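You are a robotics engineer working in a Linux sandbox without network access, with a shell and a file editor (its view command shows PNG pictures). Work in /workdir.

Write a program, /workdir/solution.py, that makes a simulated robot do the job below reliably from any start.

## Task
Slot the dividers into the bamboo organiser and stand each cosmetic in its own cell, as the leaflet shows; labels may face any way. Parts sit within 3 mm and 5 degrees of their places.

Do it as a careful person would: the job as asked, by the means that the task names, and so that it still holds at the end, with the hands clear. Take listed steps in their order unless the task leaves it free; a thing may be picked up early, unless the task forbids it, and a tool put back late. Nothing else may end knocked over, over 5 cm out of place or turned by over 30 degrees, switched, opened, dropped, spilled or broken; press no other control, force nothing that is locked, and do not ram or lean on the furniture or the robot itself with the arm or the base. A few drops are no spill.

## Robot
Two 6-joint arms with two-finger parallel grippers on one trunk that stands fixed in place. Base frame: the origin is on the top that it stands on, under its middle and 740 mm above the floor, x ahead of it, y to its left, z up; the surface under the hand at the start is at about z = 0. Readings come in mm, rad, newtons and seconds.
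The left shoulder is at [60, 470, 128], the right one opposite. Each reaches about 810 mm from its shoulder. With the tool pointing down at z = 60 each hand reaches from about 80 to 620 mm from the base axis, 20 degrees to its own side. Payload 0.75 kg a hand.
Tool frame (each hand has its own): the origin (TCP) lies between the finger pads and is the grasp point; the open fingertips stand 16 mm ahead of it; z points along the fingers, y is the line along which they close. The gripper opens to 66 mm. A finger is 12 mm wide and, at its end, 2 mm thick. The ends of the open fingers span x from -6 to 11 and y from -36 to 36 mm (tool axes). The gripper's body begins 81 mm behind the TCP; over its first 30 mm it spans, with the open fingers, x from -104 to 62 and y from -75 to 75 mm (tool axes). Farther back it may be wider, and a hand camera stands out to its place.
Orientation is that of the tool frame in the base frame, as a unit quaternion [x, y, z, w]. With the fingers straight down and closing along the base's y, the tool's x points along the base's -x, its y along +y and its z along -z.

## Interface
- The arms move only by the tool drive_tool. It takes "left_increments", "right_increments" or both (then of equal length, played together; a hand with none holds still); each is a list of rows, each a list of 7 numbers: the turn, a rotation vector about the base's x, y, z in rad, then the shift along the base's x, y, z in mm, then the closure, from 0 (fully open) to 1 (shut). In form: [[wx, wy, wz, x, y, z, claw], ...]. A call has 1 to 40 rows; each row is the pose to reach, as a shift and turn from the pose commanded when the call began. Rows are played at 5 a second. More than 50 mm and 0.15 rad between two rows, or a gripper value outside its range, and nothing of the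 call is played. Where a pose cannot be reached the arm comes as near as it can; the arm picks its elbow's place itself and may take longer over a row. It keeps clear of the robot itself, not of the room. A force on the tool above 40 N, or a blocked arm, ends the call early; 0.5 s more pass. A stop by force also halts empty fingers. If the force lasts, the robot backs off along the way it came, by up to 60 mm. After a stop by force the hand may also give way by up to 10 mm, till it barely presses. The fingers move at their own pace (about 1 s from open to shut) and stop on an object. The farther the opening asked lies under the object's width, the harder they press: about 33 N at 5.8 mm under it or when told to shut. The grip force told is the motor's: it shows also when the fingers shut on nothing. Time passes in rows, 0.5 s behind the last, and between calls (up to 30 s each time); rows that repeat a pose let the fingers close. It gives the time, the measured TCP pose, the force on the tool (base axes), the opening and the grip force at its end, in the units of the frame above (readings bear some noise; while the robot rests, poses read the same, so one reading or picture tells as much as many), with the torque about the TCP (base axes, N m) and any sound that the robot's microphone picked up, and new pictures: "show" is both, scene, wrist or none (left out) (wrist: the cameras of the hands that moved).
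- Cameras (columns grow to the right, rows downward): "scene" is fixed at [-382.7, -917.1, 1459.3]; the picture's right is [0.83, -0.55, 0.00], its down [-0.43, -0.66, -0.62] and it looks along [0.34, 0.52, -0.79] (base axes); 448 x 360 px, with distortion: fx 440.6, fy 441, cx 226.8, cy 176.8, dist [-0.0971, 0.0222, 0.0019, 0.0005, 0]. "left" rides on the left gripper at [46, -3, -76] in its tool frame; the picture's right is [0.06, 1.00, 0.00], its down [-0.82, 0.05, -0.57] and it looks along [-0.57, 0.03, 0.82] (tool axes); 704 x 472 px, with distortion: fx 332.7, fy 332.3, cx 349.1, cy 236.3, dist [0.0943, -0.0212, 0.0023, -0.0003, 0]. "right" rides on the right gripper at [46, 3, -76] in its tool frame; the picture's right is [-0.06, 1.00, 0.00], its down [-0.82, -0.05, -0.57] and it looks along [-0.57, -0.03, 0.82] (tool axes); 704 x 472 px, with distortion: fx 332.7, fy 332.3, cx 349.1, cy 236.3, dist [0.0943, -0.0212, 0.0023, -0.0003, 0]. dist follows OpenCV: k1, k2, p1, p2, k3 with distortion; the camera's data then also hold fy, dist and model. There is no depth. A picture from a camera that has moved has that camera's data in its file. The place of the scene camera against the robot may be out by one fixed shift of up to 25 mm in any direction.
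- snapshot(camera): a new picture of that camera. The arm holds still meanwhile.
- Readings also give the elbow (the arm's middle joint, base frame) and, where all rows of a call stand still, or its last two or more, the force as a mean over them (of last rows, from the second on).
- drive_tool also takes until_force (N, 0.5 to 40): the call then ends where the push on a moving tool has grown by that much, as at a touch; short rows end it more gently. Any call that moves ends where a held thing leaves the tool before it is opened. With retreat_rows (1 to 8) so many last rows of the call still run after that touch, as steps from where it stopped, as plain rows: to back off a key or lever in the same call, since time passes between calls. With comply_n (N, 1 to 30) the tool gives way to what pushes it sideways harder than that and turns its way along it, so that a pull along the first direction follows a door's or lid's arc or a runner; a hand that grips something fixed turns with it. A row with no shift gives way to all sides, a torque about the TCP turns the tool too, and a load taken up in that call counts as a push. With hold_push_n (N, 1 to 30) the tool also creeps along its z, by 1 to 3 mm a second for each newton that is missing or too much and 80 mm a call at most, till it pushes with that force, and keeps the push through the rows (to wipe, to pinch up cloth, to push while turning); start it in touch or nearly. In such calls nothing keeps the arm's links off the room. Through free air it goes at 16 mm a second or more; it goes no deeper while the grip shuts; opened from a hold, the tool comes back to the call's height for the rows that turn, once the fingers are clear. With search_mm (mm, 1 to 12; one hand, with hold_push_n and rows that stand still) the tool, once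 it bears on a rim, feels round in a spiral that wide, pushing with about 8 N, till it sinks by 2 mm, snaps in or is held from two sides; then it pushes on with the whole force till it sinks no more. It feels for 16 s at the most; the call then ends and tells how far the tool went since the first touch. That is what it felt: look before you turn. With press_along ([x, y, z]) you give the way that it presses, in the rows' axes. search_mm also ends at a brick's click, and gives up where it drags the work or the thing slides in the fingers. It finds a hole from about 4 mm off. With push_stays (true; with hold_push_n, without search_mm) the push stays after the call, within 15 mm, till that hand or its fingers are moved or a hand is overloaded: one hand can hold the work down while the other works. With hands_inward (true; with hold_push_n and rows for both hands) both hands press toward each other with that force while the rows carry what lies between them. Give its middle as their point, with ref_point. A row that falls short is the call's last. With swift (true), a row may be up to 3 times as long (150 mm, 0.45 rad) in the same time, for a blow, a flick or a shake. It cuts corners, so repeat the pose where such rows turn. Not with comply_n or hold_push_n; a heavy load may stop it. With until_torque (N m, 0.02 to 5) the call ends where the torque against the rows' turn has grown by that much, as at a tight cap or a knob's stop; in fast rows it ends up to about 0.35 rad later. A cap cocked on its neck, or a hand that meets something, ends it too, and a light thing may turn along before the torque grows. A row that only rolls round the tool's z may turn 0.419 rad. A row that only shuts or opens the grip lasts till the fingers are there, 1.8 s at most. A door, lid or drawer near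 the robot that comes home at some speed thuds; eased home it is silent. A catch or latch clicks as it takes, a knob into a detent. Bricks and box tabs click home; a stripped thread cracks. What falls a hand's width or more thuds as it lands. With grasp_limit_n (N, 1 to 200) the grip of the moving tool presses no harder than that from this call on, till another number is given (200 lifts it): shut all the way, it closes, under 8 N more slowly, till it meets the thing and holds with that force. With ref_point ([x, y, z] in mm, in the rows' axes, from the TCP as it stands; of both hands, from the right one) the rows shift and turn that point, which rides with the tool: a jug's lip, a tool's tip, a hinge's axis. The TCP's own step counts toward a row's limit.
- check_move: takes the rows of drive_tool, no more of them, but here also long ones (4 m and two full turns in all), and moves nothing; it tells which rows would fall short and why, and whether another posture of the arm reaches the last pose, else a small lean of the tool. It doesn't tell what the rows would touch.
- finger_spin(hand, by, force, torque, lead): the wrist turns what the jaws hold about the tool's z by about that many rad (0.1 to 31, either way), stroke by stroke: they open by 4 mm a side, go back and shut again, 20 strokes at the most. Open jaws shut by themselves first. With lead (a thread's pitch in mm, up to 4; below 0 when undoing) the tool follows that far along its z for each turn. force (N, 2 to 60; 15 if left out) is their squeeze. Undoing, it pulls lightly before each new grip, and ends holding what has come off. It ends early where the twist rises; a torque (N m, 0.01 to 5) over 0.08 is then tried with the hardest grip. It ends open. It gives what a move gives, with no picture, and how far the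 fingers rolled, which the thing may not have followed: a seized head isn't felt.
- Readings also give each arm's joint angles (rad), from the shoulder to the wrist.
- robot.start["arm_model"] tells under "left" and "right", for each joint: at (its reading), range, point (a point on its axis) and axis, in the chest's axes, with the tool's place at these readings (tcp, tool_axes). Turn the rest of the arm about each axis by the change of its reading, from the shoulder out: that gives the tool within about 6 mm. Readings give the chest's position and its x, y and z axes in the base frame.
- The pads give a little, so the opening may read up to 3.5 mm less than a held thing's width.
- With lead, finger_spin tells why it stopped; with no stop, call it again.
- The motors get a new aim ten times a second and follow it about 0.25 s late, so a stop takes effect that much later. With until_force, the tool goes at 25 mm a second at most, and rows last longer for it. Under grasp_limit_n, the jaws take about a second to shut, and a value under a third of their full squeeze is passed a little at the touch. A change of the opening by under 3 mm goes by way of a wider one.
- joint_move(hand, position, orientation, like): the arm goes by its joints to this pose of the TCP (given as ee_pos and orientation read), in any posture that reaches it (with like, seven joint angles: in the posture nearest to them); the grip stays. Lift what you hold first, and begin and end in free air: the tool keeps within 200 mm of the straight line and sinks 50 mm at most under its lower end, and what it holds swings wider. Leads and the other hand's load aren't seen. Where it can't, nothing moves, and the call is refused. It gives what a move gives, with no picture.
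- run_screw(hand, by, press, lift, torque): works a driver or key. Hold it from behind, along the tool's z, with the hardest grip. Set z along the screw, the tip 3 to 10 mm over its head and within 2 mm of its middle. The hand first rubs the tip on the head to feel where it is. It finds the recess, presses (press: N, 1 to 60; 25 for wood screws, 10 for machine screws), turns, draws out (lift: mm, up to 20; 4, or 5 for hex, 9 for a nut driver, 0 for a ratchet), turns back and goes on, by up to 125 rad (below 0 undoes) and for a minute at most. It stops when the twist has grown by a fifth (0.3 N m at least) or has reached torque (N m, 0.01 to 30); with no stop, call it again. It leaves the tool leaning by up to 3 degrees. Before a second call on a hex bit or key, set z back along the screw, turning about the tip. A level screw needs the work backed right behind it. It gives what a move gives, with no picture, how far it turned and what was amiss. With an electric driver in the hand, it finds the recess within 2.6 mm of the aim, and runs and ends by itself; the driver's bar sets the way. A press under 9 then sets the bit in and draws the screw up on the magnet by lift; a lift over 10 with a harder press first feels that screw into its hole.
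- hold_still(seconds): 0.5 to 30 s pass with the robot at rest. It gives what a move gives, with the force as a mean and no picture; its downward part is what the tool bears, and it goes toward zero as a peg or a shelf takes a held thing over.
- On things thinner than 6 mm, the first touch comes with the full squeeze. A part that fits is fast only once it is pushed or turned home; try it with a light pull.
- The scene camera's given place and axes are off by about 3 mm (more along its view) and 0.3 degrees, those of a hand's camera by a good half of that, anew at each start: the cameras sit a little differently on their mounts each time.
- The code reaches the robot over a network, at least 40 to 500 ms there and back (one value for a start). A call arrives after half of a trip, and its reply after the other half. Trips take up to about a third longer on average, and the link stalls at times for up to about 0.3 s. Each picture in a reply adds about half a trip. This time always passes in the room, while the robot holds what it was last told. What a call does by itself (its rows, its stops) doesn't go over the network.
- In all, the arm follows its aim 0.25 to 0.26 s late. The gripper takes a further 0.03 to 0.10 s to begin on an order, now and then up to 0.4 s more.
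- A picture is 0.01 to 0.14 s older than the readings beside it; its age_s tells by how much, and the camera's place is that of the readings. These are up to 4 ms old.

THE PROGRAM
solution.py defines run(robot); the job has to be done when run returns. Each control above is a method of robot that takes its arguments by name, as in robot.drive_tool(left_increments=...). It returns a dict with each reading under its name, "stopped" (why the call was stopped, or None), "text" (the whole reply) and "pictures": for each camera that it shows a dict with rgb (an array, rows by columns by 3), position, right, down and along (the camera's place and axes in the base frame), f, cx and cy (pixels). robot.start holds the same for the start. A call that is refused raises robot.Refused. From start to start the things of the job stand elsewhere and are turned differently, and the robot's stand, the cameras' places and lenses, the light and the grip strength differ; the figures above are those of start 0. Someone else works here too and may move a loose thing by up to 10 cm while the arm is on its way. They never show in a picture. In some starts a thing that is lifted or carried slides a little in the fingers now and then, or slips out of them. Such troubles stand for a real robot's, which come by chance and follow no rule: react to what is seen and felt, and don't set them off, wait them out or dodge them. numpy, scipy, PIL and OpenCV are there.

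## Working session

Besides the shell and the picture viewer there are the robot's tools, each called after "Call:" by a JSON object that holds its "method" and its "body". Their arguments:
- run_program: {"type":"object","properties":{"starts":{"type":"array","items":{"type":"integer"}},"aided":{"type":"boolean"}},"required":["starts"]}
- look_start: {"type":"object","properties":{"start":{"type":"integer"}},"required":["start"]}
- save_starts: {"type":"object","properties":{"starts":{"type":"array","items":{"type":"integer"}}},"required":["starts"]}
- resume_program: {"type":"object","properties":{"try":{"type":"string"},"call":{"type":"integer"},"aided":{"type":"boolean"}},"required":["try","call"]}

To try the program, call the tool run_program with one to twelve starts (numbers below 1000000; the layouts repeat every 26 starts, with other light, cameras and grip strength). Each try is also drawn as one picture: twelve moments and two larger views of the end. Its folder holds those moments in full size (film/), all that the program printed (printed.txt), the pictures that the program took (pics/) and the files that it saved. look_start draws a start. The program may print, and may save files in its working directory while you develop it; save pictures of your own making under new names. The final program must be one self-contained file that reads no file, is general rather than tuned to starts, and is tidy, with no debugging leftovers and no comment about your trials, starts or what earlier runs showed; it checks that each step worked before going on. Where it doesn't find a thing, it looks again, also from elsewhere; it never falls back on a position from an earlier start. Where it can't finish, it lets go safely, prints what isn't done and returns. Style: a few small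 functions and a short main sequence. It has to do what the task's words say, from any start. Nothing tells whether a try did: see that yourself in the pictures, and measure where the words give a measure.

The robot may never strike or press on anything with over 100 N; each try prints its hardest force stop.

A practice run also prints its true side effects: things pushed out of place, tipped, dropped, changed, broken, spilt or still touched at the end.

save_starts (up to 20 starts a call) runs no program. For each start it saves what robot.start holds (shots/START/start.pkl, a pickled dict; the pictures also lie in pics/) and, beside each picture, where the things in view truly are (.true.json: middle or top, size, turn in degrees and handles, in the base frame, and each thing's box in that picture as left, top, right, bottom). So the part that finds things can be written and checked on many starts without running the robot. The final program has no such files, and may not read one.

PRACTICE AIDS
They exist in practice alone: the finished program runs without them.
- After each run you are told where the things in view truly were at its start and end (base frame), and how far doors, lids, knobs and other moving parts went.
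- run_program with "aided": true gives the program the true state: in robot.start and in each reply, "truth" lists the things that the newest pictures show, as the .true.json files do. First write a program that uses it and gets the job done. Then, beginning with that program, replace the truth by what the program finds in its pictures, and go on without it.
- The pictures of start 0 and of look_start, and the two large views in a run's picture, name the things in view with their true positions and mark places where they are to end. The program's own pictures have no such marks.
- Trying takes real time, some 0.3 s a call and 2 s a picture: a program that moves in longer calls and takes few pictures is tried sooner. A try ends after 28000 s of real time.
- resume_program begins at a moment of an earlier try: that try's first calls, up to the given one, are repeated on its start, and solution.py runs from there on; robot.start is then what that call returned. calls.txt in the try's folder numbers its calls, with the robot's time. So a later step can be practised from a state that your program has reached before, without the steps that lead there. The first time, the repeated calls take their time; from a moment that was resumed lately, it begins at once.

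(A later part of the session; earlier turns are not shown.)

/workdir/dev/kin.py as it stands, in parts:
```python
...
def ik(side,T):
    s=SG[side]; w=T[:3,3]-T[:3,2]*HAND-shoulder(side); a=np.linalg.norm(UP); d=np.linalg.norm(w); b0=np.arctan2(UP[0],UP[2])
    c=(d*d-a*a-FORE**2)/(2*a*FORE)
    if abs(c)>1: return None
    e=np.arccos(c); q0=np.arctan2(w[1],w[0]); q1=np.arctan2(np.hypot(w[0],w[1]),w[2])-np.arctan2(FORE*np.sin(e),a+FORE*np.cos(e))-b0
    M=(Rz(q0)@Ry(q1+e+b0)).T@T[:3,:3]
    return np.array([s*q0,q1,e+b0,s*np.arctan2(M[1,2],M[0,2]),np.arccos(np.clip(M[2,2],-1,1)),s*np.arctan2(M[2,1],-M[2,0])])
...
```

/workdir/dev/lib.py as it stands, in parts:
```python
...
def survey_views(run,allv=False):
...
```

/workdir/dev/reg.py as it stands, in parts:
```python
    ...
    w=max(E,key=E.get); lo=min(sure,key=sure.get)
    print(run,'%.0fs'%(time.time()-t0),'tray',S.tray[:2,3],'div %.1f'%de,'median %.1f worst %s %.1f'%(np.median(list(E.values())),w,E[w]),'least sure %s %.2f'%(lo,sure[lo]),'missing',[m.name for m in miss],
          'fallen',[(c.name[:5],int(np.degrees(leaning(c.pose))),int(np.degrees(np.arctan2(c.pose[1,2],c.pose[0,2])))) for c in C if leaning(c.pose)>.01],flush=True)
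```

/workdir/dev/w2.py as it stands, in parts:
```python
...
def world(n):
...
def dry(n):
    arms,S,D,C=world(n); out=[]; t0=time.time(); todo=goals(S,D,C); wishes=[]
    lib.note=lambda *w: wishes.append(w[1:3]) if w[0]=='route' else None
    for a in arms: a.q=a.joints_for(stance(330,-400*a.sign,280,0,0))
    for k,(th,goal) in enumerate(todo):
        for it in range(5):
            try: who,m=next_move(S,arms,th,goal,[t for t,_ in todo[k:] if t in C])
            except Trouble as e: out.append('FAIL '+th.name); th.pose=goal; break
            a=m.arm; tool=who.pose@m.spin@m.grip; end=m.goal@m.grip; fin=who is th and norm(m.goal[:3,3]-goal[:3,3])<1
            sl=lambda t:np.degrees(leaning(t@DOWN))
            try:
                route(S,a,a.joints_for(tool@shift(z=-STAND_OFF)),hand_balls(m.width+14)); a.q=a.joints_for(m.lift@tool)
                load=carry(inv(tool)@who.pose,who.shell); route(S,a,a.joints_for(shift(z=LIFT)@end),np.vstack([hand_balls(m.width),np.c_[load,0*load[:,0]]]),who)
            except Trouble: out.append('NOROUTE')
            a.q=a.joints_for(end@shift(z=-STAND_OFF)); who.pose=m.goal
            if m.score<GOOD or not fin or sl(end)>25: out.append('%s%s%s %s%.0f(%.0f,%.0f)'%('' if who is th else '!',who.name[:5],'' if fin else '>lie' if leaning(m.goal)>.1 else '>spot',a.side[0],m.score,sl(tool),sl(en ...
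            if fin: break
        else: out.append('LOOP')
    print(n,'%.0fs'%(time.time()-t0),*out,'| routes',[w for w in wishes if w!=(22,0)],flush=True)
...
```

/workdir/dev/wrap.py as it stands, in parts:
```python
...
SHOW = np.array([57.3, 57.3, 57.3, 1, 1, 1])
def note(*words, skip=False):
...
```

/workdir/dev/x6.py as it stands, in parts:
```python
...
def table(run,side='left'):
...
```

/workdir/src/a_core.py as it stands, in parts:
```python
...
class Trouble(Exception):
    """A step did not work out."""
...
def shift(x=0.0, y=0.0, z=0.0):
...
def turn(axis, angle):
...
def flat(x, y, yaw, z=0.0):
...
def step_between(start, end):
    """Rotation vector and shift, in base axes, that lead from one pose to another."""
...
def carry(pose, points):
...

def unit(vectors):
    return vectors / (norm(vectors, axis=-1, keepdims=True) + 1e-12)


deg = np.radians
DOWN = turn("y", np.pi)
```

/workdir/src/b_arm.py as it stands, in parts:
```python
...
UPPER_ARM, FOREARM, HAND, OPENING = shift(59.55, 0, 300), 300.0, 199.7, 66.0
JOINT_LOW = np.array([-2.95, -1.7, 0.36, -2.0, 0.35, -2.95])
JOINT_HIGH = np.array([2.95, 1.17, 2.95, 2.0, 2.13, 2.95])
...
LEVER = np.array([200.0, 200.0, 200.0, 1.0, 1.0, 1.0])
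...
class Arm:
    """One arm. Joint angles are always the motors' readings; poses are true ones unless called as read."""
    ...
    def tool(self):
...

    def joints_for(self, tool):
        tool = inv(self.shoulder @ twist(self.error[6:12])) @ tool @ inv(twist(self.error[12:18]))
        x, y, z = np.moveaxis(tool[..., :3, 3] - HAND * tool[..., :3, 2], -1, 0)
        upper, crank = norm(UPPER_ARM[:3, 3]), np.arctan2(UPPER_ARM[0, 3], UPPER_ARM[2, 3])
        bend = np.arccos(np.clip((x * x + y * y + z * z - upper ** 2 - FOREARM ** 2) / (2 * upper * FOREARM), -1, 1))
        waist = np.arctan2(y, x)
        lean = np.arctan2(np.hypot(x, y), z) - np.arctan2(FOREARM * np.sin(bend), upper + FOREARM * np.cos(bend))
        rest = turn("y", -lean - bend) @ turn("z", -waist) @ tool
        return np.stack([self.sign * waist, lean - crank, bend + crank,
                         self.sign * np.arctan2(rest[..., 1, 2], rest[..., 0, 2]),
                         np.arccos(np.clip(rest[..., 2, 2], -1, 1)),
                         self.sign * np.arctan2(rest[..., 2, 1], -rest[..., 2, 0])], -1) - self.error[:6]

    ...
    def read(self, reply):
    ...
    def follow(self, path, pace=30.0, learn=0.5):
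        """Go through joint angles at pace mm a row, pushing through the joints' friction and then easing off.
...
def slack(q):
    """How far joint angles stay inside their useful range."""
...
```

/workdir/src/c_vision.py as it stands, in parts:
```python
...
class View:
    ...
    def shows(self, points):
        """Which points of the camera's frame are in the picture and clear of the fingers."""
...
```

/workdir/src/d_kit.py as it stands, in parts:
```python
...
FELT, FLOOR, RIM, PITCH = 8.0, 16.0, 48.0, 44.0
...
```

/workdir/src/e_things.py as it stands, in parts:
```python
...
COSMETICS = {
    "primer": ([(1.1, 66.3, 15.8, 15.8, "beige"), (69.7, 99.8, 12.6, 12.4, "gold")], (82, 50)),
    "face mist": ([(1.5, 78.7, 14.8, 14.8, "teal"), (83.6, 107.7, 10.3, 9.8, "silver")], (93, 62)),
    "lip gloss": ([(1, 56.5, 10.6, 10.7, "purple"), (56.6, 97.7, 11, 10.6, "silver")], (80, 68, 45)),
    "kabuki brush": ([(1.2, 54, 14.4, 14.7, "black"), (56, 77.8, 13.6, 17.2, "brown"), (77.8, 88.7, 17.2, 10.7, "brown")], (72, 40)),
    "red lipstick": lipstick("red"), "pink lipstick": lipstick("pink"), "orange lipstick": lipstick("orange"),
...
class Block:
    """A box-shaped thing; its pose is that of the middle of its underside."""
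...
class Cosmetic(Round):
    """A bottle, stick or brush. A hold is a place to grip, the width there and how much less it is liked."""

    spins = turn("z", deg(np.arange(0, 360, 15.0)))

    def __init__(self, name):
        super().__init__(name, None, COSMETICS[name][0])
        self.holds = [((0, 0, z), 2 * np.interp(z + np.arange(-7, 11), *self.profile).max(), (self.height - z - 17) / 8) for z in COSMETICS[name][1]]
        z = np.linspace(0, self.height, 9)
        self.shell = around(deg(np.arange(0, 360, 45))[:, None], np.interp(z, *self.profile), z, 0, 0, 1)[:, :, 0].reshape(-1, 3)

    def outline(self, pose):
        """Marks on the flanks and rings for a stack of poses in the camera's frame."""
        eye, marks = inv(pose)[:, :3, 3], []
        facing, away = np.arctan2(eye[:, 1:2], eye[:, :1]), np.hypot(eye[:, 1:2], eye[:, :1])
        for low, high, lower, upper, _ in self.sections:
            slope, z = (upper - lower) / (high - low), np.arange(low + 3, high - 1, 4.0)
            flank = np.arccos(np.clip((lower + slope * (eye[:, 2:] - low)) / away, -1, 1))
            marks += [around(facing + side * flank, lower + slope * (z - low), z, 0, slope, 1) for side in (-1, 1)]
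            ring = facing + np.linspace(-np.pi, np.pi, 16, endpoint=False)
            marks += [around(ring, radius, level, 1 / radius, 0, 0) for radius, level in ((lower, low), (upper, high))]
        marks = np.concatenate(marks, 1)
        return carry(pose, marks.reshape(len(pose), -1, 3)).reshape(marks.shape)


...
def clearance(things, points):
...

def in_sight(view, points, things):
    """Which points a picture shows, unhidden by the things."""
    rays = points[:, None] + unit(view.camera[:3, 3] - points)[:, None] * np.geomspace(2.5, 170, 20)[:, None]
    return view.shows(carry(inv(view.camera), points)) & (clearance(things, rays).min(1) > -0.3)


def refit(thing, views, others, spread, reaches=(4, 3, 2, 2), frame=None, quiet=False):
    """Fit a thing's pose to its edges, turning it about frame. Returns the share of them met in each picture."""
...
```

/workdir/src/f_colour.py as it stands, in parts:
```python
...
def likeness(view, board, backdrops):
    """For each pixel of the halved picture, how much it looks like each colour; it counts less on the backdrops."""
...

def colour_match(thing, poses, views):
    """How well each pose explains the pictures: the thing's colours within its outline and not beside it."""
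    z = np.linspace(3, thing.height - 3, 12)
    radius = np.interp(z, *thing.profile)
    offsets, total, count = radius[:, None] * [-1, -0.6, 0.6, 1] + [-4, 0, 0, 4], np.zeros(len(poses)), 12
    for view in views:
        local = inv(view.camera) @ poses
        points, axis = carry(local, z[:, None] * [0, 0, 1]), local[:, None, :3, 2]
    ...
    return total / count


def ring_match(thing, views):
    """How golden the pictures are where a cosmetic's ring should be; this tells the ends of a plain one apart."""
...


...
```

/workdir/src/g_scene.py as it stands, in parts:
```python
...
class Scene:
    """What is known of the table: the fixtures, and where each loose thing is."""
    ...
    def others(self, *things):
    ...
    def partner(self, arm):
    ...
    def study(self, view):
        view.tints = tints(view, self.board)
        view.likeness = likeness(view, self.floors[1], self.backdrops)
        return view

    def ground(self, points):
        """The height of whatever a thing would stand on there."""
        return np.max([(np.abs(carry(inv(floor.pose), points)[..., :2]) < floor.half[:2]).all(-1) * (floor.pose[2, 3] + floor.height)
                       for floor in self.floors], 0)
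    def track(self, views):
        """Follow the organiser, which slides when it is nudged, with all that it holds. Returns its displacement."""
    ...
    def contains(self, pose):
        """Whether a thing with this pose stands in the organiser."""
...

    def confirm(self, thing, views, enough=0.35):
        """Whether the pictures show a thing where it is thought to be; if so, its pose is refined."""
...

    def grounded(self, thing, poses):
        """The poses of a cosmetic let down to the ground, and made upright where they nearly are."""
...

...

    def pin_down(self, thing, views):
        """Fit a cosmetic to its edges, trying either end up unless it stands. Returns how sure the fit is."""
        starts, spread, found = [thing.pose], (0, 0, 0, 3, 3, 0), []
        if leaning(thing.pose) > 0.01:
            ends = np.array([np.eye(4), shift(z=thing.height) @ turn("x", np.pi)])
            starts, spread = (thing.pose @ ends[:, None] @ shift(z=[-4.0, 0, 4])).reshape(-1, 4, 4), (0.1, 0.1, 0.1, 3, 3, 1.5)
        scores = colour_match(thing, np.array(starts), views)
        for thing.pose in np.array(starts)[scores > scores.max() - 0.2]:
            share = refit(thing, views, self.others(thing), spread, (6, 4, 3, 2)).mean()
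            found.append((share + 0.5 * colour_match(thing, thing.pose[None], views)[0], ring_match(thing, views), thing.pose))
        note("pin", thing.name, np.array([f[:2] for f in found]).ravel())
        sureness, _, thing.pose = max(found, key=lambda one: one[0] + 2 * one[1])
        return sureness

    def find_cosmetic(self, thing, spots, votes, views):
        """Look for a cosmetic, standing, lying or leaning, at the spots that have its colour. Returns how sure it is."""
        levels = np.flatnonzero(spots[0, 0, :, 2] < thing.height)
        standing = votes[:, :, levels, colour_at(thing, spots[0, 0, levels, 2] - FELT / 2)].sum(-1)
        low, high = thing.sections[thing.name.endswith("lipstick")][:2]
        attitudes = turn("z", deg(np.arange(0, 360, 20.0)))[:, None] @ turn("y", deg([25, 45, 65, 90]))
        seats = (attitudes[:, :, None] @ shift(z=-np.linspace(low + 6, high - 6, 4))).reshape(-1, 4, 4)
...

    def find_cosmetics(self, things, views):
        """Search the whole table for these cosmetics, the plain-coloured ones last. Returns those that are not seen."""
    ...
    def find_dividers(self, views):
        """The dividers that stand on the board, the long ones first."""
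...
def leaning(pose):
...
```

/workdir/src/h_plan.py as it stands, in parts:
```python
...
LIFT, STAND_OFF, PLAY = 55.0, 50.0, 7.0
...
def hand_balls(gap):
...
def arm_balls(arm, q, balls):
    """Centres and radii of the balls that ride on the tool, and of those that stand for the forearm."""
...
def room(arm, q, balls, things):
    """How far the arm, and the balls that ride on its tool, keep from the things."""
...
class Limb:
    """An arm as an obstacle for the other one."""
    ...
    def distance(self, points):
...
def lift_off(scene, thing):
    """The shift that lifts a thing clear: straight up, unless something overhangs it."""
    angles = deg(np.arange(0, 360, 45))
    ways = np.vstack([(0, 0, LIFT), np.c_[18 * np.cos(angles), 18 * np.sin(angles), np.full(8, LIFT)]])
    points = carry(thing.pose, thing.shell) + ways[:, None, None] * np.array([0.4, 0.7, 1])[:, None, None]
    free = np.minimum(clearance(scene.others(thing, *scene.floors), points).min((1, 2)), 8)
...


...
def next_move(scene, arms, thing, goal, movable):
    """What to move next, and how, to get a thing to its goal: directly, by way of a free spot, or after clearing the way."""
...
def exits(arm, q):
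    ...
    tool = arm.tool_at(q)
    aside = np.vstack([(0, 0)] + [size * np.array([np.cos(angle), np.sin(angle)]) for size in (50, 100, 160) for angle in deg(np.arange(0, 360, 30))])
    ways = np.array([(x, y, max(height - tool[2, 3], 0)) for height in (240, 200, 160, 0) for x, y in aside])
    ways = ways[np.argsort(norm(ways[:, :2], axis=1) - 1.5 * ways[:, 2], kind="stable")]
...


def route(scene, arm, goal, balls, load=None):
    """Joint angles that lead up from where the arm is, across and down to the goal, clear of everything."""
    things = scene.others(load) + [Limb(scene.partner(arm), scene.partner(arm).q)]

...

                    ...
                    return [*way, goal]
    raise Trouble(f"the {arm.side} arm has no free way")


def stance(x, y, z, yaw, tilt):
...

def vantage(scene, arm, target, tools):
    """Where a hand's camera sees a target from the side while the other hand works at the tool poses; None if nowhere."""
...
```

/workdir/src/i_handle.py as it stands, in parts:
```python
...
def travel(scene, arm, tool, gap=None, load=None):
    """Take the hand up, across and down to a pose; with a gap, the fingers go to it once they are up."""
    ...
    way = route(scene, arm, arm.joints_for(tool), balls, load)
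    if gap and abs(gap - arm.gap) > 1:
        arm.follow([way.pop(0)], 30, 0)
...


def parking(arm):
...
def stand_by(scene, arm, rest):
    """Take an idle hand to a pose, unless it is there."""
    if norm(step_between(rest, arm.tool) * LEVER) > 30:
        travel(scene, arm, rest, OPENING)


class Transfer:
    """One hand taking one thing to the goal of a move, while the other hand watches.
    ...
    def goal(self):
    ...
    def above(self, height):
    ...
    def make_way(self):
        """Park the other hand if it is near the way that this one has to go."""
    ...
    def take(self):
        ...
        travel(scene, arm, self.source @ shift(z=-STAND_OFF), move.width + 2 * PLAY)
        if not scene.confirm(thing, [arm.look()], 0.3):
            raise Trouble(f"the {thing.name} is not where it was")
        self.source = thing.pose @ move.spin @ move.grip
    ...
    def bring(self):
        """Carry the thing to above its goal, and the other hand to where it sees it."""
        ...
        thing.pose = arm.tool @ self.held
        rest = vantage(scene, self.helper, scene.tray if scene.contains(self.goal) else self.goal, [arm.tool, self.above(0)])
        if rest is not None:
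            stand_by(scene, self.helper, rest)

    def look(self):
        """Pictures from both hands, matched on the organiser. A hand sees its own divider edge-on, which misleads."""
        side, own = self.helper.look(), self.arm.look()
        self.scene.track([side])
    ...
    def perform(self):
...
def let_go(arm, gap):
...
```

View /workdir/v/p.png

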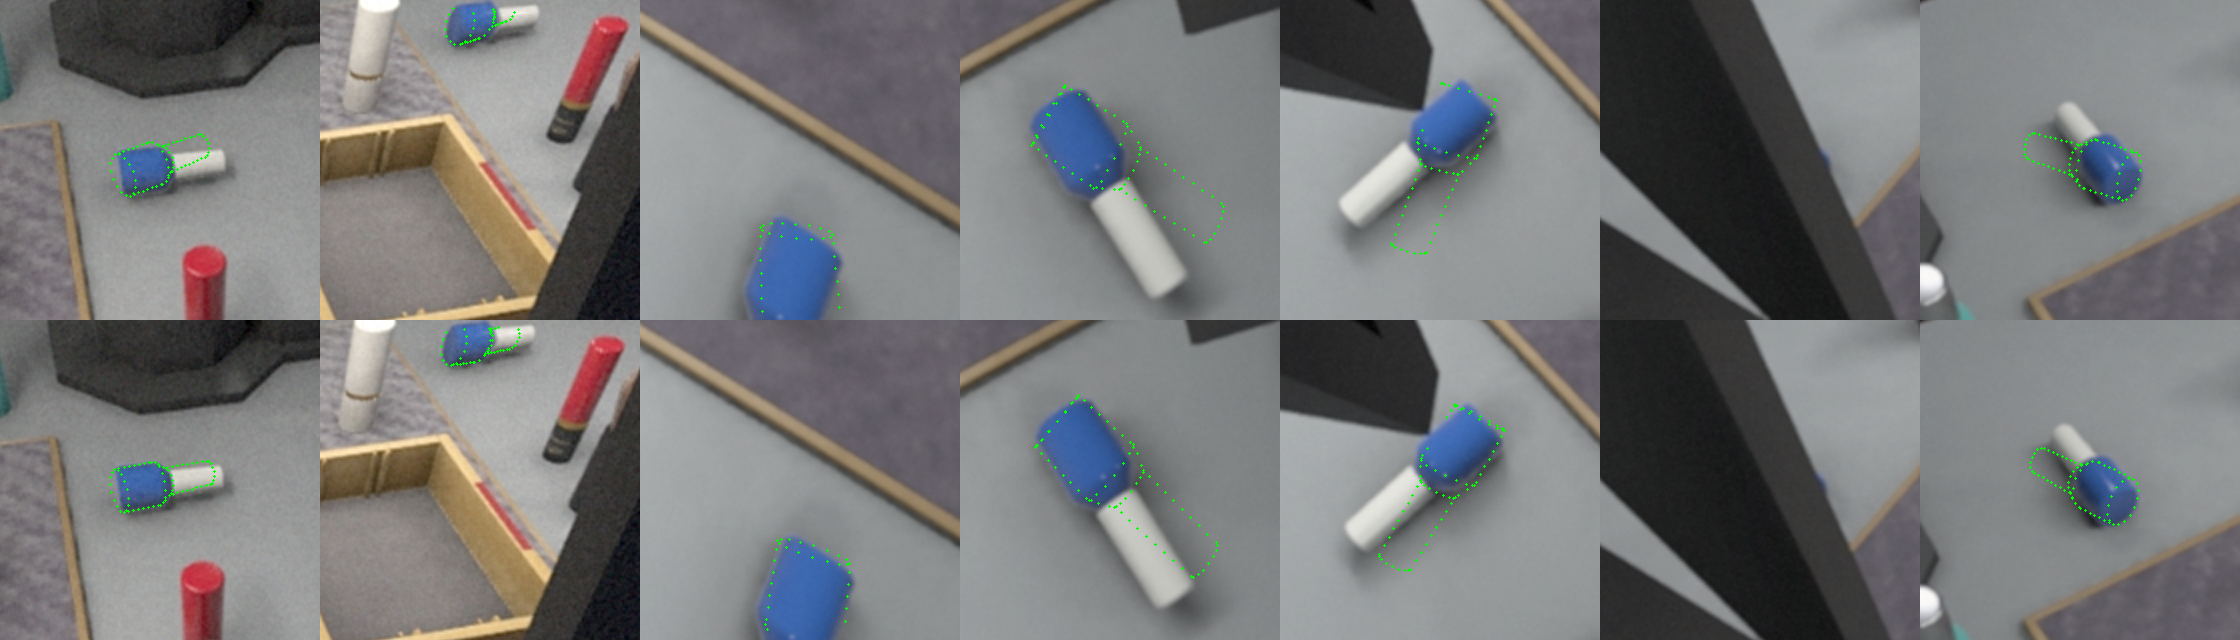

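```bash
cd /workdir; python - <<'E'
def sub(f,a,b):
    s=open(f).read(); assert s.count(a)==1,(f,a,s.count(a)); open(f,'w').write(s.replace(a,b))
sub('src/f_colour.py','''def colour_match(thing, poses, views):
    """How well each pose explains the pictures: the thing's colours within its outline and not beside it."""
    z = np.linspace(3, thing.height - 3, 12)
''','''def colour_match(thing, poses, views, span=None):
    """How well each pose explains the pictures: the thing's colours within its outline and not beside it."""
    low, high = span or (0, thing.height)
    z = np.linspace(low + 3, high - 3, 12)
''')
sub('src/e_things.py','''    """A bottle, stick or brush. A hold is a place to grip, the width there and how much less it is liked."""
''','''    """A bottle, stick or brush.

    A hold is a place to grip, the width there and how much less it is liked; badge spans the colour that it is known by.
    """
''')
sub('src/e_things.py','''        z = np.linspace(0, self.height, 9)
''','''        self.badge, z = self.sections[name.endswith("lipstick")][:2], np.linspace(0, self.height, 9)
''')
sub('src/g_scene.py','''        low, high = thing.sections[thing.name.endswith("lipstick")][:2]
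''','''        low, high = thing.badge
''')
s=open('src/g_scene.py').read()
a=s.index('    def pin_down'); b=s.index('    def find_cosmetic(')
s=s[:a]+'''    def pin_down(self, thing, views):
        """Fit a cosmetic to its edges, trying it turned and either end up unless it stands. Returns how sure the fit is."""
        starts, spread, found = thing.pose[None], (0, 0, 0, 3, 3, 0), []
        if leaning(thing.pose) > 0.01:
            ends = np.array([np.eye(4), shift(z=thing.height) @ turn("x", np.pi)])
            hub = shift(*(thing.pose @ shift(z=np.mean(thing.badge)))[:3, 3])
            turned = hub @ turn("z", np.arange(-2, 3) / 4) @ inv(hub) @ thing.pose
            starts, spread = (turned[:, None, None] @ ends[:, None] @ shift(z=[-4.0, 0, 4])).reshape(-1, 4, 4), (0.1, 0.1, 0.1, 3, 3, 1.5)
        scores = colour_match(thing, starts, views)
        for thing.pose in starts[scores > scores.max() - 0.2]:
            share = refit(thing, views, self.others(thing), spread, (6, 4, 3, 2)).mean()
            whole, badge = (colour_match(thing, thing.pose[None], views, span)[0] for span in (None, thing.badge))
            found.append((share + 0.5 * whole - 3 * max(0.2 - badge, 0), ring_match(thing, views), thing.pose, badge))
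        sureness, _, thing.pose, badge = max(found, key=lambda one: one[0] + 2 * one[1])
        note("pin", thing.name, len(found), sureness, badge)
        return sureness

'''+s[b:]
a=s.index('    def confirm'); b=s.index('    def grounded(')
s=s[:a]+'''    def confirm(self, thing, views, enough=0.5):
        """Whether the pictures show a thing at or close by where it is thought to be; if so, its pose is refined."""
        known, sway, plain, found = thing.pose, 0.03 * (leaning(thing.pose) > 0.01), isinstance(thing, Divider), []
        for offset in rings(*(() if plain else (11, 22)), count=8):
            thing.pose = shift(*offset) @ known
            share = refit(thing, views, self.others(thing), (sway, sway, 0.03, 2.5, 2.5, 30 * sway), (8, 6, 4, 3, 2), quiet=True).mean()
            found.append((share + (0.2 if plain else colour_match(thing, thing.pose[None], views)[0]) - 0.1 * offset.any(), thing.pose, share))
            if found[-1][0] > 1.05:
                break
        sureness, pose, share = max(found, key=lambda one: one[0])
        note("confirm", thing.name, sureness, share, found[0][0], step_between(known, pose) * SHOW)
        thing.pose = pose if sureness > enough else known
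        return sureness > enough

'''+s[b:]
s=s.replace('''        view.likeness = likeness(view, self.floors[1], self.backdrops)
        return view
''','''        view.likeness = likeness(view, self.floors[1], self.backdrops)
        return view

    def look(self, arm):
        return self.study(arm.look())
''')
open('src/g_scene.py','w').write(s)
sub('src/a_core.py','''def unit(vectors):''','''def rings(*radii, count):
    """The origin, then points in circles around it."""
    angles = np.linspace(0, 2 * np.pi, count, endpoint=False)
    return np.vstack([(0, 0), *(radius * np.c_[np.cos(angles), np.sin(angles)] for radius in radii)])


def unit(vectors):''')
sub('src/h_plan.py','''    angles = deg(np.arange(0, 360, 45))
    ways = np.vstack([(0, 0, LIFT), np.c_[18 * np.cos(angles), 18 * np.sin(angles), np.full(8, LIFT)]])
''','''    ways = np.c_[rings(18, count=8), np.full(9, LIFT)]
''')
sub('src/h_plan.py','''    aside = np.vstack([(0, 0)] + [size * np.array([np.cos(angle), np.sin(angle)]) for size in (50, 100, 160) for angle in deg(np.arange(0, 360, 30))])
''','')
sub('src/h_plan.py','for x, y in aside])','for x, y in rings(50, 100, 160, count=12)])')
sub('src/i_handle.py','''        if not scene.confirm(thing, [arm.look()], 0.3):
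''','''        expected = thing.pose
        if not scene.confirm(thing, [scene.look(arm)], 0.45) or norm((thing.pose - expected)[:3, 3]) > 7:
''')
sub('src/i_handle.py','side, own = self.helper.look(), self.arm.look()','side, own = self.scene.look(self.helper), self.scene.look(self.arm)')
E
cat > src/z_main.py <<'E'
# ---------------------------------------------------------------- the job

# Where each hand's camera looks over the table from: x, y, z, yaw and tilt.
SURVEY = {
    "left": [(130, 140, 260, -30, 10), (150, 90, 230, -105, 0), (120, 160, 230, -15, 0), (180, 150, 250, 55, 0),
             (470, 300, 220, -105, 0), (420, 280, 260, -165, 10), (430, 80, 280, 180, 25)],
    "right": [(130, -170, 240, 30, 10), (140, -150, 220, 90, 5), (100, -210, 220, -30, 0), (440, -110, 280, -90, 15),
              (390, -70, 230, -45, 5), (150, -340, 270, 45, 10), (460, -410, 230, 75, 0), (430, -340, 280, 120, 10), (350, -400, 230, 150, 5)]}


def survey(arms):
    """Pictures of the whole table. Both hands have to be up, and end parked."""
    views = []
    for arm, places in (arms[1], []), (arms[0], SURVEY["left"]), (arms[1], SURVEY["right"]):
        for place in places:
            arm.follow([arm.joints_for(stance(*place))], 35, 0)
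            views.append(arm.look())
        arm.follow([arm.joints_for(parking(arm))], 35, 0)
    return views


def seats_for(dividers, cosmetics):
    """Where in the organiser the leaflet wants each thing, in its order."""
    slots = [flat(x, 0, deg(90), FLOOR) for x in (PITCH / 2, -PITCH / 2)] + [flat(0, y, 0, FLOOR) for y in (-PITCH, 0, PITCH)]
    cells = [shift(PITCH * (1 - k // 4), PITCH * (1.5 - k % 4), FLOOR) for k in range(len(cosmetics))]
    return dict(zip(dividers + cosmetics, slots + cells))


def misplaced(thing, goal):
    """How far a thing's middle is from its place; a tilt counts by what it adds at the ends."""
    middle = shift(z=thing.height / 2)
    return norm((thing.pose @ middle - goal @ middle)[:3, 3]) + 40 * leaning(thing.pose)


def take_stock(scene, arms):
    """Look over the table again and find whatever is no longer where it was."""
    for arm in arms:
        if arm.closure == 1:
            let_go(arm, arm.gap + PLAY + 2)
    for arm in sorted(arms, key=lambda one: -one.tool[2, 3]):
        stand_by(scene, arm, parking(arm))
    views = [scene.study(view) for view in survey(arms)]
    scene.track(views)
    gone = [thing for thing in scene.loose if not scene.confirm(thing, views, 0.5 if scene.contains(thing.pose) else 0.8)]
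    note("gone", [thing.name for thing in gone])
    if any(isinstance(thing, Divider) for thing in gone):
        raise SystemError("divider gone")
    if gone and (missing := scene.find_cosmetics(gone, views)):
        raise SystemError(str([thing.name for thing in missing]))


def run(robot):
    arms = [Arm(robot, side) for side in ("left", "right")]
    views = survey(arms)
    scene = Scene(arms, views)
    views = [scene.study(view) for view in views]
    dividers, cosmetics = scene.find_dividers(views), [Cosmetic(name) for name in COSMETICS]
    scene.loose, scene.stands = list(dividers), [Block("stand", thing.pose, (110, 20, 12)) for thing in dividers]
    missing = scene.find_cosmetics(cosmetics, views)
    note("missing", [thing.name for thing in missing])
    seats, troubles = seats_for(dividers, cosmetics), 0
    for _ in range(28):
        goals = {thing: scene.tray @ seat for thing, seat in seats.items()}
        todo = [thing for thing in goals if misplaced(thing, goals[thing]) > (2.4 if thing in cosmetics else 4)]
        if not todo:
            break
        try:
            thing, move = next_move(scene, arms, todo[0], goals[todo[0]], [one for one in todo if one in cosmetics])
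            note("MOVE", thing.name, move.arm.side, move.score, thing.pose[:3, 3], move.goal[:3, 3], np.degrees(leaning(np.array([thing.pose, thing.pose @ move.spin @ move.grip @ DOWN, move.goal @ move.grip @ DOWN]))))
            Transfer(scene, thing, move).perform()
        except Trouble as trouble:
            print("Trouble:", trouble)
            note("TROUBLE", trouble)
            troubles += 1
            if troubles > 2:
                break
            take_stock(scene, arms)
    take_stock(scene, arms)
    note("final", np.array([misplaced(thing, scene.tray @ seats[thing]) for thing in goals]))
    note("offsets", np.array([(inv(scene.tray @ seats[thing]) @ thing.pose)[:2, 3] for thing in cosmetics]).ravel())
E
cd dev; export OMP_NUM_THREADS=1 OPENBLAS_NUM_THREADS=1; sed -i "s/'least sure %s %.2f'%(lo,sure\[lo\])/'least sure %s %.2f'%(lo,sure[lo]),'badge %s %.2f'%min(B.items(),key=lambda x:x[1])/; s/^    w=max(E/    B={c.name[:5]:colour_match(c,c.pose[None],views,c.badge)[0] for c in C}; w=max(E/" reg.py; (python reg.py 008_start0 008_start17 009_start1 009_start2 009_start4 009_start6 009_start10 015_start3 015_start0 > /tmp/r1 2>&1 &) ; python reg.py 009_start11 009_start14 009_start15 009_start19 009_start20 009_start21 009_start23 015_start5 015_start7 >/tmp/r2 2>&1; sleep 10; cat /tmp/r1 /tmp/r2 | sed 's/tray.*median/median/'
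```

```text
008_start0 5s median 1.6 worst lip gloss 2.3 least sure lip gloss 0.87 badge blush 0.40 missing [] fallen [('blue ', 90, 179)]
008_start17 6s median 2.8 worst yellow nail varnish 3.7 least sure face mist 1.00 badge green 0.45 missing [] fallen [('blue ', 56, -88), ('yello', 51, -84)]
009_start1 5s median 4.5 worst kabuki brush 6.4 least sure green nail varnish 0.98 badge yello 0.37 missing [] fallen [('pink ', 91, -90)]
009_start2 8s median 5.3 worst face mist 7.1 least sure lip gloss 0.91 badge kabuk 0.44 missing [] fallen [('kabuk', 49, -90)]
009_start4 5s median 9.0 worst face mist 9.8 least sure lip gloss 0.91 badge yello 0.51 missing [] fallen [('green', 91, -177)]
009_start6 5s median 3.5 worst red lipstick 4.4 least sure red lipstick 0.94 badge green 0.32 missing [] fallen [('red l', 38, 1)]
009_start10 15s median 1.7 worst red lipstick 2.9 least sure blush stick 0.79 badge blush 0.17 missing [] fallen [('green', 91, 178)]
015_start3 4s median 3.5 worst pink lipstick 4.6 least sure lip gloss 0.92 badge blush 0.41 missing [] fallen []
009_start11 5s median 5.1 worst primer 6.2 least sure kabuki brush 0.99 badge blush 0.56 missing [] fallen [('yello', 93, -110)]
009_start14 6s median 4.5 worst green nail varnish 6.3 least sure green nail varnish 1.05 badge blue  0.28 missing [] fallen [('face ', 89, -179)]
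009_start15 7s median 1.3 worst kabuki brush 2.6 least sure yellow nail varnish 0.99 badge yello 0.27 missing [] fallen [('pink ', 90, -179), ('orang', 91, 178), ('blush', 90, -91)]
009_start19 4s median 5.6 worst orange lipstick 6.6 least sure blush stick 0.98 badge blush 0.47 missing [] fallen [('prime', 89, -90)]
009_start20 5s median 4.2 worst orange lipstick 4.9 least sure yellow nail varnish 0.96 badge blue  0.35 missing [] fallen [('pink ', 91, -172), ('green', 91, 169)]
009_start21 5s median 2.8 worst kabuki brush 3.7 least sure kabuki brush 0.97 badge green 0.41 missing [] fallen [('blush', 90, 177)]
009_start23 5s median 4.2 worst blue nail varnish 6.4 least sure kabuki brush 1.02 badge blue  0.42 missing [] fallen [('pink ', 91, -178), ('yello', 90, 174)]
015_start5 4s median 2.4 worst pink lipstick 3.5 least sure lip gloss 0.95 badge blue  0.42 missing [] fallen []
015_start7 4s median 2.5 worst blush stick 4.3 least sure red lipstick 1.05 badge blush 0.46 missing [] fallen []
```

```bash
cd /workdir; tail -1 /tmp/r1; sed -i 's/- 3 \* max(0.2 - badge, 0)/- 4 * max(0.14 - badge, 0)/' src/g_scene.py; cd dev; export OMP_NUM_THREADS=1 OPENBLAS_NUM_THREADS=1; V=1 python y5.py 015_start0 blue | grep -v "refit\|lock\|calib" | head -30
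```

```text
015_start0 4s tray [294.97  16.44] div 1.5 median 1.7 worst lip gloss 2.0 least sure lip gloss 0.99 badge blush 0.43 missing [] fallen [('blue ', 91, 179)]
pin face mist 1 1.05 0.61
pin lip gloss 1 0.99 0.65
pin red lipstick 1 1.09 0.73
pin pink lipstick 1 1.18 0.86
pin orange lipstick 1 1.15 0.71
pin blue nail varnish 1 0.46 0.15
pin blue nail varnish 7 1.02 0.67
pin green nail varnish 1 1.07 0.54
pin yellow nail varnish 1 1.15 0.58
pin primer 1 1.2 0.72
pin kabuki brush 1 1.09 0.72
pin blush stick 1 1.06 0.43
primer [ 328.77 -230.76    8.  ]
face mist [ 214.78 -403.58   -0.  ]
lip gloss [ 346.67 -298.99    8.  ]
kabuki brush [115.48 -39.99  -0.  ]
red lipstick [ 107.65 -105.31   -0.  ]
pink lipstick [157.44  72.44   0.  ]
orange lipstick [188.1  121.53   8.  ]
blush stick [ 246.61 -175.67    8.  ]
blue nail varnish [ 134.4  -263.34   15.24]
green nail varnish [ 431.76 -303.93    8.  ]
yellow nail varnish [ 332.88 -152.64    8.  ]
```

```bash
cd /workdir/dev; export OMP_NUM_THREADS=1 OPENBLAS_NUM_THREADS=1; cat > y7.py <<'E'
from lib import *
M=[]
for run in sys.argv[1:]:
    arms,views=survey_views(run); views=views[:16]
    S=Scene(arms,views); views=[S.study(v) for v in views]; D=S.find_dividers(views); S.loose=list(D); C=[Cosmetic(k) for k in COSMETICS]; S.find_cosmetics(C,views)
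    K=[4,5,6,8,9,10]; M.append([[colour_match(C[i],C[j].pose[None],views,C[i].badge)[0] for j in K] for i in K])
print(np.max(M,0)); print(np.min(M,0).diagonal())
E
python y7.py 015_start0 009_start1 009_start2 009_start4 009_start6 009_start10 015_start3 009_start11 009_start14 009_start15 009_start19 009_start20 009_start21 009_start23 015_start5 015_start7; cd ..; python dev/build.py
```

```text
[[0.8  0.16 0.02 0.   0.   0.  ]
 [0.22 0.9  0.01 0.01 0.   0.01]
 [0.   0.07 0.83 0.   0.   0.01]
 [0.02 0.04 0.04 0.68 0.01 0.05]
 [0.02 0.01 0.02 0.02 0.87 0.05]
 [0.03 0.03 0.03 0.02 0.03 0.85]]
[0.34 0.77 0.6  0.28 0.32 0.27]
1350 lines
```

```bash
cd /workdir; python - <<'E'
def sub(f,a,b):
    s=open(f).read(); assert s.count(a)==1,(f,a,s.count(a)); open(f,'w').write(s.replace(a,b))
sub('src/g_scene.py','''            whole, badge = (colour_match(thing, thing.pose[None], views, span)[0] for span in (None, thing.badge))
            found.append((share + 0.5 * whole - 4 * max(0.14 - badge, 0), ring_match(thing, views), thing.pose, badge))
        sureness, _, thing.pose, badge = max(found, key=lambda one: one[0] + 2 * one[1])
        note("pin", thing.name, len(found), sureness, badge)
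        return sureness
''','''            found.append((share + 0.5 * colour_match(thing, thing.pose[None], views)[0], ring_match(thing, views), thing.pose))
        sureness, _, thing.pose = max(found, key=lambda one: one[0] + 2 * one[1])
        note("pin", thing.name, len(found), sureness, wrong_shade(thing, views))
        return sureness - 4 * wrong_shade(thing, views)
''')
sub('src/f_colour.py','''def ring_match(''','''def wrong_shade(thing, views):
    """By how much a cosmetic's own colour is too faint, or fainter than that of another of its kind."""
    kind = [Cosmetic(name) for name in COSMETICS if name.split()[1:] == thing.name.split()[1:]]
    shades = {one.name: colour_match(one, thing.pose[None], views, one.badge)[0] for one in kind}
    return max(0.12, *shades.values()) - shades[thing.name]


def ring_match(''')
E
cd dev; export OMP_NUM_THREADS=1 OPENBLAS_NUM_THREADS=1; python reg.py 015_start0 009_start10 009_start6 | sed 's/tray.*median/median/'; sed -i 's/route(S,a,a.joints_for(tool@shift/route(S,a,a.joints_for(tool@shift/' w2.py; cat > w4.py <<'E'
from w2 import *
def dry(n):
    arms,S,D,C=world(n); out=[]; todo=goals(S,D,C)
    for a in arms: a.q=a.joints_for(stance(390,-370*a.sign,280,0,0))
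    import lib
    exec(open('/workdir/src/i_handle.py').read(),lib.__dict__)
    class Bot: pass
    cnt={'n':0}
    def follow(self,path,*a): self.q=np.array(path[-1]); cnt['n']+=1
    lib.Arm.follow=follow
    for k,(th,goal) in enumerate(todo):
        for it in range(5):
            try: who,m=next_move(S,arms,th,goal,[t for t,_ in todo[k:] if t in C])
            except Trouble as e: out.append('FAIL '+th.name); th.pose=goal; break
            T=lib.Transfer(S,who,m); a=m.arm; fin=who is th and norm(m.goal[:3,3]-goal[:3,3])<1; tag=who.name[:4]+('' if fin else '>')+a.side[0].upper()
            try:
                q0=T.helper.q.copy(); T.make_way(); tag+='p'*(norm(q0-T.helper.q)>0)
                lib.travel(S,a,T.source@shift(z=-STAND_OFF),m.width+14); a.gap=m.width; a.q=a.joints_for(m.lift@T.source); q0=T.helper.q.copy(); T.bring()
                r=vantage(S,T.helper,S.tray if S.contains(T.goal) else T.goal,[a.tool,T.above(0)])
                tag+='-none' if r is None else ('%.0f'%(np.degrees(np.arctan2(-r[1,0],-r[0,0]))*T.helper.sign-50)).replace('-0','0')
            except Trouble as e: tag+='!!'+str(e)
            out.append(tag); a.q=a.joints_for(T.above(0)@shift(z=-STAND_OFF)); who.pose=m.goal
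            if fin: break
    print(n,cnt['n'],*out,flush=True)
for n in map(int,sys.argv[1:]): dry(n)
E
(python w4.py 0 1 2 4 5 6 8 10 > /tmp/r1 2>&1 &); python w4.py 11 14 15 17 19 20 21 23; sleep 5; cat /tmp/r1
```

```text
015_start0 7s median 1.7 worst lip gloss 2.0 least sure lip gloss 0.99 badge blush 0.43 missing [] fallen [('blue ', 91, 179)]
009_start10 14s median 1.7 worst red lipstick 2.9 least sure blush stick 0.88 badge blush 0.17 missing [] fallen [('green', 91, 178)]
009_start6 7s median 3.5 worst red lipstick 4.4 least sure red lipstick 0.94 badge green 0.32 missing [] fallen [('red l', 38, 1)]
Traceback (most recent call last):
  File "/workdir/dev/w4.py", line 25, in <module>
    for n in map(int,sys.argv[1:]): dry(n)
                                    ~~~^^^
  File "/workdir/dev/w4.py", line 17, in dry
    q0=T.helper.q.copy(); T.make_way(); tag+='p'*(norm(q0-T.helper.q)>0)
                                             ~~~^^~~~~~~~~~~~~~~~~~~~~~~
TypeError: can't multiply sequence by non-int of type 'numpy.bool'Traceback (most recent call last):
  File "/workdir/dev/w4.py", line 25, in <module>
    for n in map(int,sys.argv[1:]): dry(n)
                                    ~~~^^^
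  File "/workdir/dev/w4.py", line 17, in dry
    q0=T.helper.q.copy(); T.make_way(); tag+='p'*(norm(q0-T.helper.q)>0)
                                             ~~~^^~~~~~~~~~~~~~~~~~~~~~~
TypeError: can't multiply sequence by non-int of type 'numpy.bool'
```

```bash
cd /workdir/dev; export OMP_NUM_THREADS=1 OPENBLAS_NUM_THREADS=1; sed -i "s/'p'\*(norm(q0-T.helper.q)>0)/'p'*bool(norm(q0-T.helper.q)>0)/" w4.py; (python w4.py 0 1 2 4 5 6 8 10 > /tmp/r1 2>&1 &); python w4.py 11 14 15 17 19 20 21 23; sleep 8; cat /tmp/r1
```

```text
11 88 longL0 longL0 shorLp0 shorLp0 shorL0 primRp-10 faceR-10 lip R-10 kabuR-10 red Rp-10 pinkRp-10 oranR-10 blusRp-10 blueRp20 greeLp0 yell>Rp10 yellRp-10
14 90 longL0 longL0 shorL0 shorL0 shorL0 primLp0 face>R!!the left arm has no free way faceLp50 lip Rp10 kabuLp0 red Lp0 pinkLp0 oranRp10 blusR10 blueRp10 greeLp0 yellRp10
15 108 longL0 longL0 shorLp0 shorLp0 shorL0 primRp-10 faceR-10 lip R-10 kabuLp0 red Rp20 pink>Lp0 pinkL0 oranLp30 blus>Rp20 blus>Rp30 blusRp-10 blueRp20 greeLp0 yellRp20
17 93 longL0 longL0 shorLp0 shorL0 shorL0 primRp-10 faceLp0 lip Rp-10 kabuR-10 red Lp0 pinkLp0 oranRp-10 blusR-10 blue>R-10 blueR20 greeR-10 yell>R10 yellRp-10
19 92 longL0 longL0 shorL0 shorL0 shorL0 prim>R20 primR10 faceLp0 lip Rp10 kabuLp0 red Rp10 pinkR10 oranLp30 blusLp60 blueRp10 greeLp10 yellLp20
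20 86 longL0 longL0 shorLp0 shorL0 shorL0 primLp0 faceRp10 lip R10 kabuR10 red Lp0 pink>Lp0 pinkL10 oranRp10 blusR10 blueRp10 greeLp20 yellRp10
21 92 longL0 longL0 shorL0 shorL0 shorL0 primRp20 faceLp0 lip Rp20 kabuR20 red Rp20 pinkR20 oranLp30 blus>Rp20 blusLp60 blueRp20 greeLp0 yellRp20
23 82 longL0 longL0 shorL0 shorL0 shorL0 primRp-20 faceRp-20 lip R-20 kabuR-20 red Rp40 pinkR-20 oranR-20 blusRp-20 blueRp40 greeR-20 yell>Rp0 yellR-20
0 87 longL0 longL0 shorLp0 shorL0 shorL0 primRp-20 faceR-20 lip R-20 kabuRp-20 red Lp0 pinkLp0 oranLp30 blusRp-20 blueRp-20 greeRp-20 yellRp-20
1 92 longL0 longL0 shorLp0 shorL0 shorL0 primRp-20 faceLp0 lip Rp-20 kabuLp0 red Rp30 pink>R10 pinkRp-20 oranR-20 blusR-20 blueLp0 greeRp-20 yellRp-20
2 96 longL0 longL0 shorLp0 shorLp0 shorL0 primRp-10 faceLp0 lip Rp-10 kabu>R0 kabuRp-10 red Lp0 pinkRp-10 oranR-10 blusRp-10 blueRp20 greeR-10 yellRp20
4 63 longL0 longLp0 shorL0 shorL0 shorL0 primRp20 faceR20 lip R20 kabuR20 red Rp20 pinkRp20 oranR20 blusR20 blueR20 greeR20 yellR20
5 81 longL0 longL0 shorLp10 shorLp0 shorL0 primRp-none faceR50 lip Rp50 kabuRp50 red Rp50 pinkRp50 oranR50 blusR50 blueRp50 greeR50 yellRp50
6 79 longL0 longL0 shorLp0 shorL0 shorL0 primL0 faceRp20 lip R20 kabuLp0 red L0 pinkLp0 oranLp30 blusLp60 blueLp0 greeRp20 yellR20
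8 79 longL0 longL0 shorLp10 shorLp0 shorL0 primRp-none faceLp0 lip Rp50 kabuRp50 red Rp50 pinkRp50 oranR50 blusR50 blueRp50 greeR50 yellR50
10 86 longL0 longL0 shorLp0 shorL0 shorL0 primRp-20 faceLp0 lip Rp-20 kabuR-20 red Rp-20 pinkR-20 oranLp30 blusLp60 blueRp30 gree>R0 greeR-20 yellR-20
```

```bash
cd /workdir/dev; export OMP_NUM_THREADS=1 OPENBLAS_NUM_THREADS=1; cat > w5.py <<'E'
from w2 import *
for n in map(int,sys.argv[1:]):
  arms,S,D,C=world(n); print(n,S.tray[:2,3])
  for arm in arms:
    yaws=np.arange(-40,61,10); st=flat(*S.tray[:2,3],deg((50+yaws)*arm.sign))@stance(-250,0,180,0,-16); q=arm.joints_for(st)
    print(arm.side,slack(q),np.argmin(np.minimum(q-JOINT_LOW,JOINT_HIGH-q),1)); print(room(arm,q,hand_balls(66),S.others()).round(0)); 
    c,r=arm_balls(arm,q[4],hand_balls(66)); k=(clearance(S.others(),c)-r).argmin(); print(c[k],r[k],min(S.others(),key=lambda t:t.distance(c[k:k+1])[0]).name)
E
python w5.py 5 0 11 4
```

```text
5 [295. -32.]
left [0.63 0.76 0.86 0.84 0.78 0.75 0.75 0.78 0.84 0.86 0.76] [4 4 4 4 4 4 4 4 4 4 4]
[-75. -63. -14.  15. -19. -37. -33. -13.  11.  36.  59.]
[ 56.76 492.36 433.02] 75.0 wall
right [0.71 0.8  0.87 0.82 0.73 0.69 0.71 0.78 0.89 0.83 0.75] [4 4 4 2 2 2 2 2 4 4 4]
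[-52.  -3.  41.  85.  98.  86.  88.  86.  77.  83.  77.]
[ 164.81 -241.6   164.28] 0.0 blush stick
0 [294.95  16.41]
left [0.69 0.79 0.86 0.86 0.77 0.72 0.74 0.81 0.88 0.84 0.75] [4 4 4 4 2 2 2 2 4 4 4]
[-66. -17.  27.  16. -19. -30. -14.  16.  44.  68.  89.]
[ 48.79 540.17 426.58] 75.0 wall
right [0.66 0.78 0.87 0.83 0.78 0.75 0.75 0.79 0.84 0.86 0.76] [4 4 4 4 4 4 4 4 4 4 4]
[-62. -50.  -1.  43.  87.  97.  92.  63.  54.  55.  54.]
[  80.99 -117.23  253.63] 3.4 trunk
11 [350.09  15.24]
left [0.72 0.82 0.88 0.82 0.78 0.78 0.8  0.85 0.86 0.77 0.66] [4 4 4 4 4 4 4 4 4 4 4]
[-13.   7.  54.  24.   4.   6.  26.  49.  69.  87. 104.]
[ 34.25 518.58 429.97] 75.0 wall
right [0.69 0.81 0.88 0.81 0.76 0.75 0.77 0.82 0.89 0.79 0.67] [4 4 4 4 4 4 4 4 4 4 4]
[-35.  -8.  30.  78. 124. 135. 103.  87.  77.  63.  51.]
[ 138.84 -140.06  269.14] 21.0 trunk
4 [301.87  69.9 ]
left [0.73 0.8  0.83 0.71 0.63 0.61 0.64 0.73 0.84 0.79 0.72] [4 4 2 2 2 2 2 2 4 4 4]
[-14.  34.  59.  12. -18. -11.  28.  66.  93. 111. 117.]
[ 26.84 590.95 408.31] 75.0 wall
right [0.52 0.67 0.79 0.89 0.83 0.79 0.78 0.82 0.88 0.81 0.7 ] [4 4 4 4 4 4 4 4 4 4 4]
[-80. -59. -43.   6.  52.  96.  97.  80.  77.  79.  75.]
[ 90.62 -85.4  269.14] 21.0 trunk
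```

```bash
cd /workdir; python - <<'E'
def sub(f,a,b):
    s=open(f).read(); assert s.count(a)==1,(f,a,s.count(a)); open(f,'w').write(s.replace(a,b))
s=open('src/h_plan.py').read(); a=s.index('def vantage')
s=s[:a]+'''def vantage(scene, arm, thing, goal):
    """The pose from which an idle hand best sees the other one let a thing down on its goal."""
    worker, target = scene.partner(arm), scene.tray if scene.contains(goal) else goal
    limbs = [Limb(worker, q) for q in worker.joints_for(shift(z=[0, -LIFT]) @ worker.tool)]
    yaws = np.repeat(np.arange(-170, 181, 10), 2)
    stances = flat(*target[:2, 3], deg(50 * arm.sign + yaws)) @ np.array([stance(-250, 0, 180, 0, -16), stance(-205, 0, 180, 0, -12)] * 36)
    q, balls, points = arm.joints_for(stances), hand_balls(OPENING), carry(thing.pose, thing.shell)
    free = (slack(q) > 0.05) & (room(arm, q, balls, scene.others()) > 20) & (room(arm, q, balls, limbs) > 40)
    merits = [unhidden((tool @ arm.mount)[:3, 3], points, scene.others(thing)).mean() - abs(yaw) / 300 + 0.1 * arm.is_at(tool)
              for tool, yaw in zip(stances[free], yaws[free])]
    best = stances[free][np.argsort(merits)[::-1][:4]]
    return next((tool for tool in best if route(scene, arm, arm.joints_for(tool), balls)), arm.tool)
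'''
s=s.replace('''    raise Trouble(f"the {arm.side} arm has no free way")
''','''    return None
''').replace('''down to the goal, clear of everything."""''','''down to the goal, clear of everything; None if there are none."""''')
open('src/h_plan.py','w').write(s)
sub('src/i_handle.py','''    if gap and abs(gap''','''    if not way:
        raise Trouble(f"the {arm.side} arm has no free way")
    if gap and abs(gap''')
sub('src/i_handle.py','''    if norm(step_between(rest, arm.tool) * LEVER) > 30:
''','''    if not arm.is_at(rest):
''')
sub('src/i_handle.py','''        rest = vantage(scene, self.helper, scene.tray if scene.contains(self.goal) else self.goal, [arm.tool, self.above(0)])
        if rest is not None:
            stand_by(scene, self.helper, rest)
''','''        stand_by(scene, self.helper, vantage(scene, self.helper, thing, self.goal))
''')
sub('src/b_arm.py','''    def joints_for(self''','''    def is_at(self, tool):
        return norm(step_between(tool, self.tool) * LEVER) < 30

    def joints_for(self''')
sub('src/e_things.py','''def in_sight(view, points, things):
    """Which points a picture shows, unhidden by the things."""
    rays = points[:, None] + unit(view.camera[:3, 3] - points)[:, None] * np.geomspace(2.5, 170, 20)[:, None]
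    return view.shows(carry(inv(view.camera), points)) & (clearance(things, rays).min(1) > -0.3)
''','''def unhidden(eye, points, things):
    rays = points[:, None] + unit(eye - points)[:, None] * np.geomspace(2.5, 170, 20)[:, None]
    return clearance(things, rays).min(1) > -0.3


def in_sight(view, points, things):
    return view.shows(carry(inv(view.camera), points)) & unhidden(view.camera[:3, 3], points, things)
''')
sub('dev/w4.py','r=vantage(S,T.helper,S.tray if S.contains(T.goal) else T.goal,[a.tool,T.above(0)])','r=T.helper.tool; r=None if r[2,3]>200 else r')
E
cd dev; export OMP_NUM_THREADS=1 OPENBLAS_NUM_THREADS=1; (python w4.py 0 2 5 6 8 > /tmp/r1 2>&1 &); python w4.py 14 15 17 21; sleep 8; cat /tmp/r1; cd ..; python dev/build.py
```

```text
14 92 longL0 longL0 shorL0 shorL0 shorL0 primLp0 face>R50 faceLp40 lip Rp0 kabuLp0 red Lp0 pinkLp0 oranRp0 blusR0 blueRp10 greeLp0 yellRp0
15 108 longL0 longL0 shorLp0 shorLp0 shorL0 primRp-10 faceR-10 lip R-10 kabuLp0 red Rp20 pink>Lp0 pinkL0 oranLp30 blus>Rp0 blus>Rp30 blusRp0 blueRp-10 greeLp0 yellRp20
17 95 longL0 longL0 shorLp0 shorL0 shorL0 primRp-10 faceLp0 lip Rp0 kabuR0 red Lp0 pinkLp0 oranRp0 blusRp0 blue>R0 blueR20 greeR20 yell>R0 yellRp0
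21 94 longL0 longL0 shorLp0 shorL0 shorL0 primRp-20 faceLp0 lip Rp0 kabuR0 red Rp20 pinkR20 oranLp20 blus>Rp20 blusLp60 blueRp10 greeLp0 yellRp0
0 91 longL0 longL0 shorLp0 shorL0 shorL0 primRp0 faceRp0 lip R0 kabuRp0 red Lp0 pinkLp0 oranLp20 blusRp0 blueRp10 greeRp10 yellRp0
2 94 longL0 longL0 shorLp0 shorLp0 shorL0 primRp-10 faceLp0 lip Rp0 kabu>R0 kabuRp0 red Lp0 pinkRp0 oranRp0 blusRp0 blueRp20 greeR20 yellR20
5 83 longL0 longLp0 shorLp10 shorLp0 shorL0 primRp0 faceRp0 lip R0 kabuRp0 red Rp50 pinkRp0 oranR0 blusR0 blueRp50 greeR50 yellRp0
6 89 longL0 longLp0 shorLp0 shorL0 shorL0 primL0 faceRp0 lip R0 kabuLp0 red Lp0 pinkLp0 oranLp20 blusLp60 blueLp0 greeRp0 yellRp0
8 93 longL0 longLp0 shorLp10 shorLp0 shorL0 primRp0 faceLp0 lip Rp0 kabuR0 red Rp50 pinkRp0 oranRp0 blusRp0 blueRp50 greeR0 yellRp0
1366 lines
```

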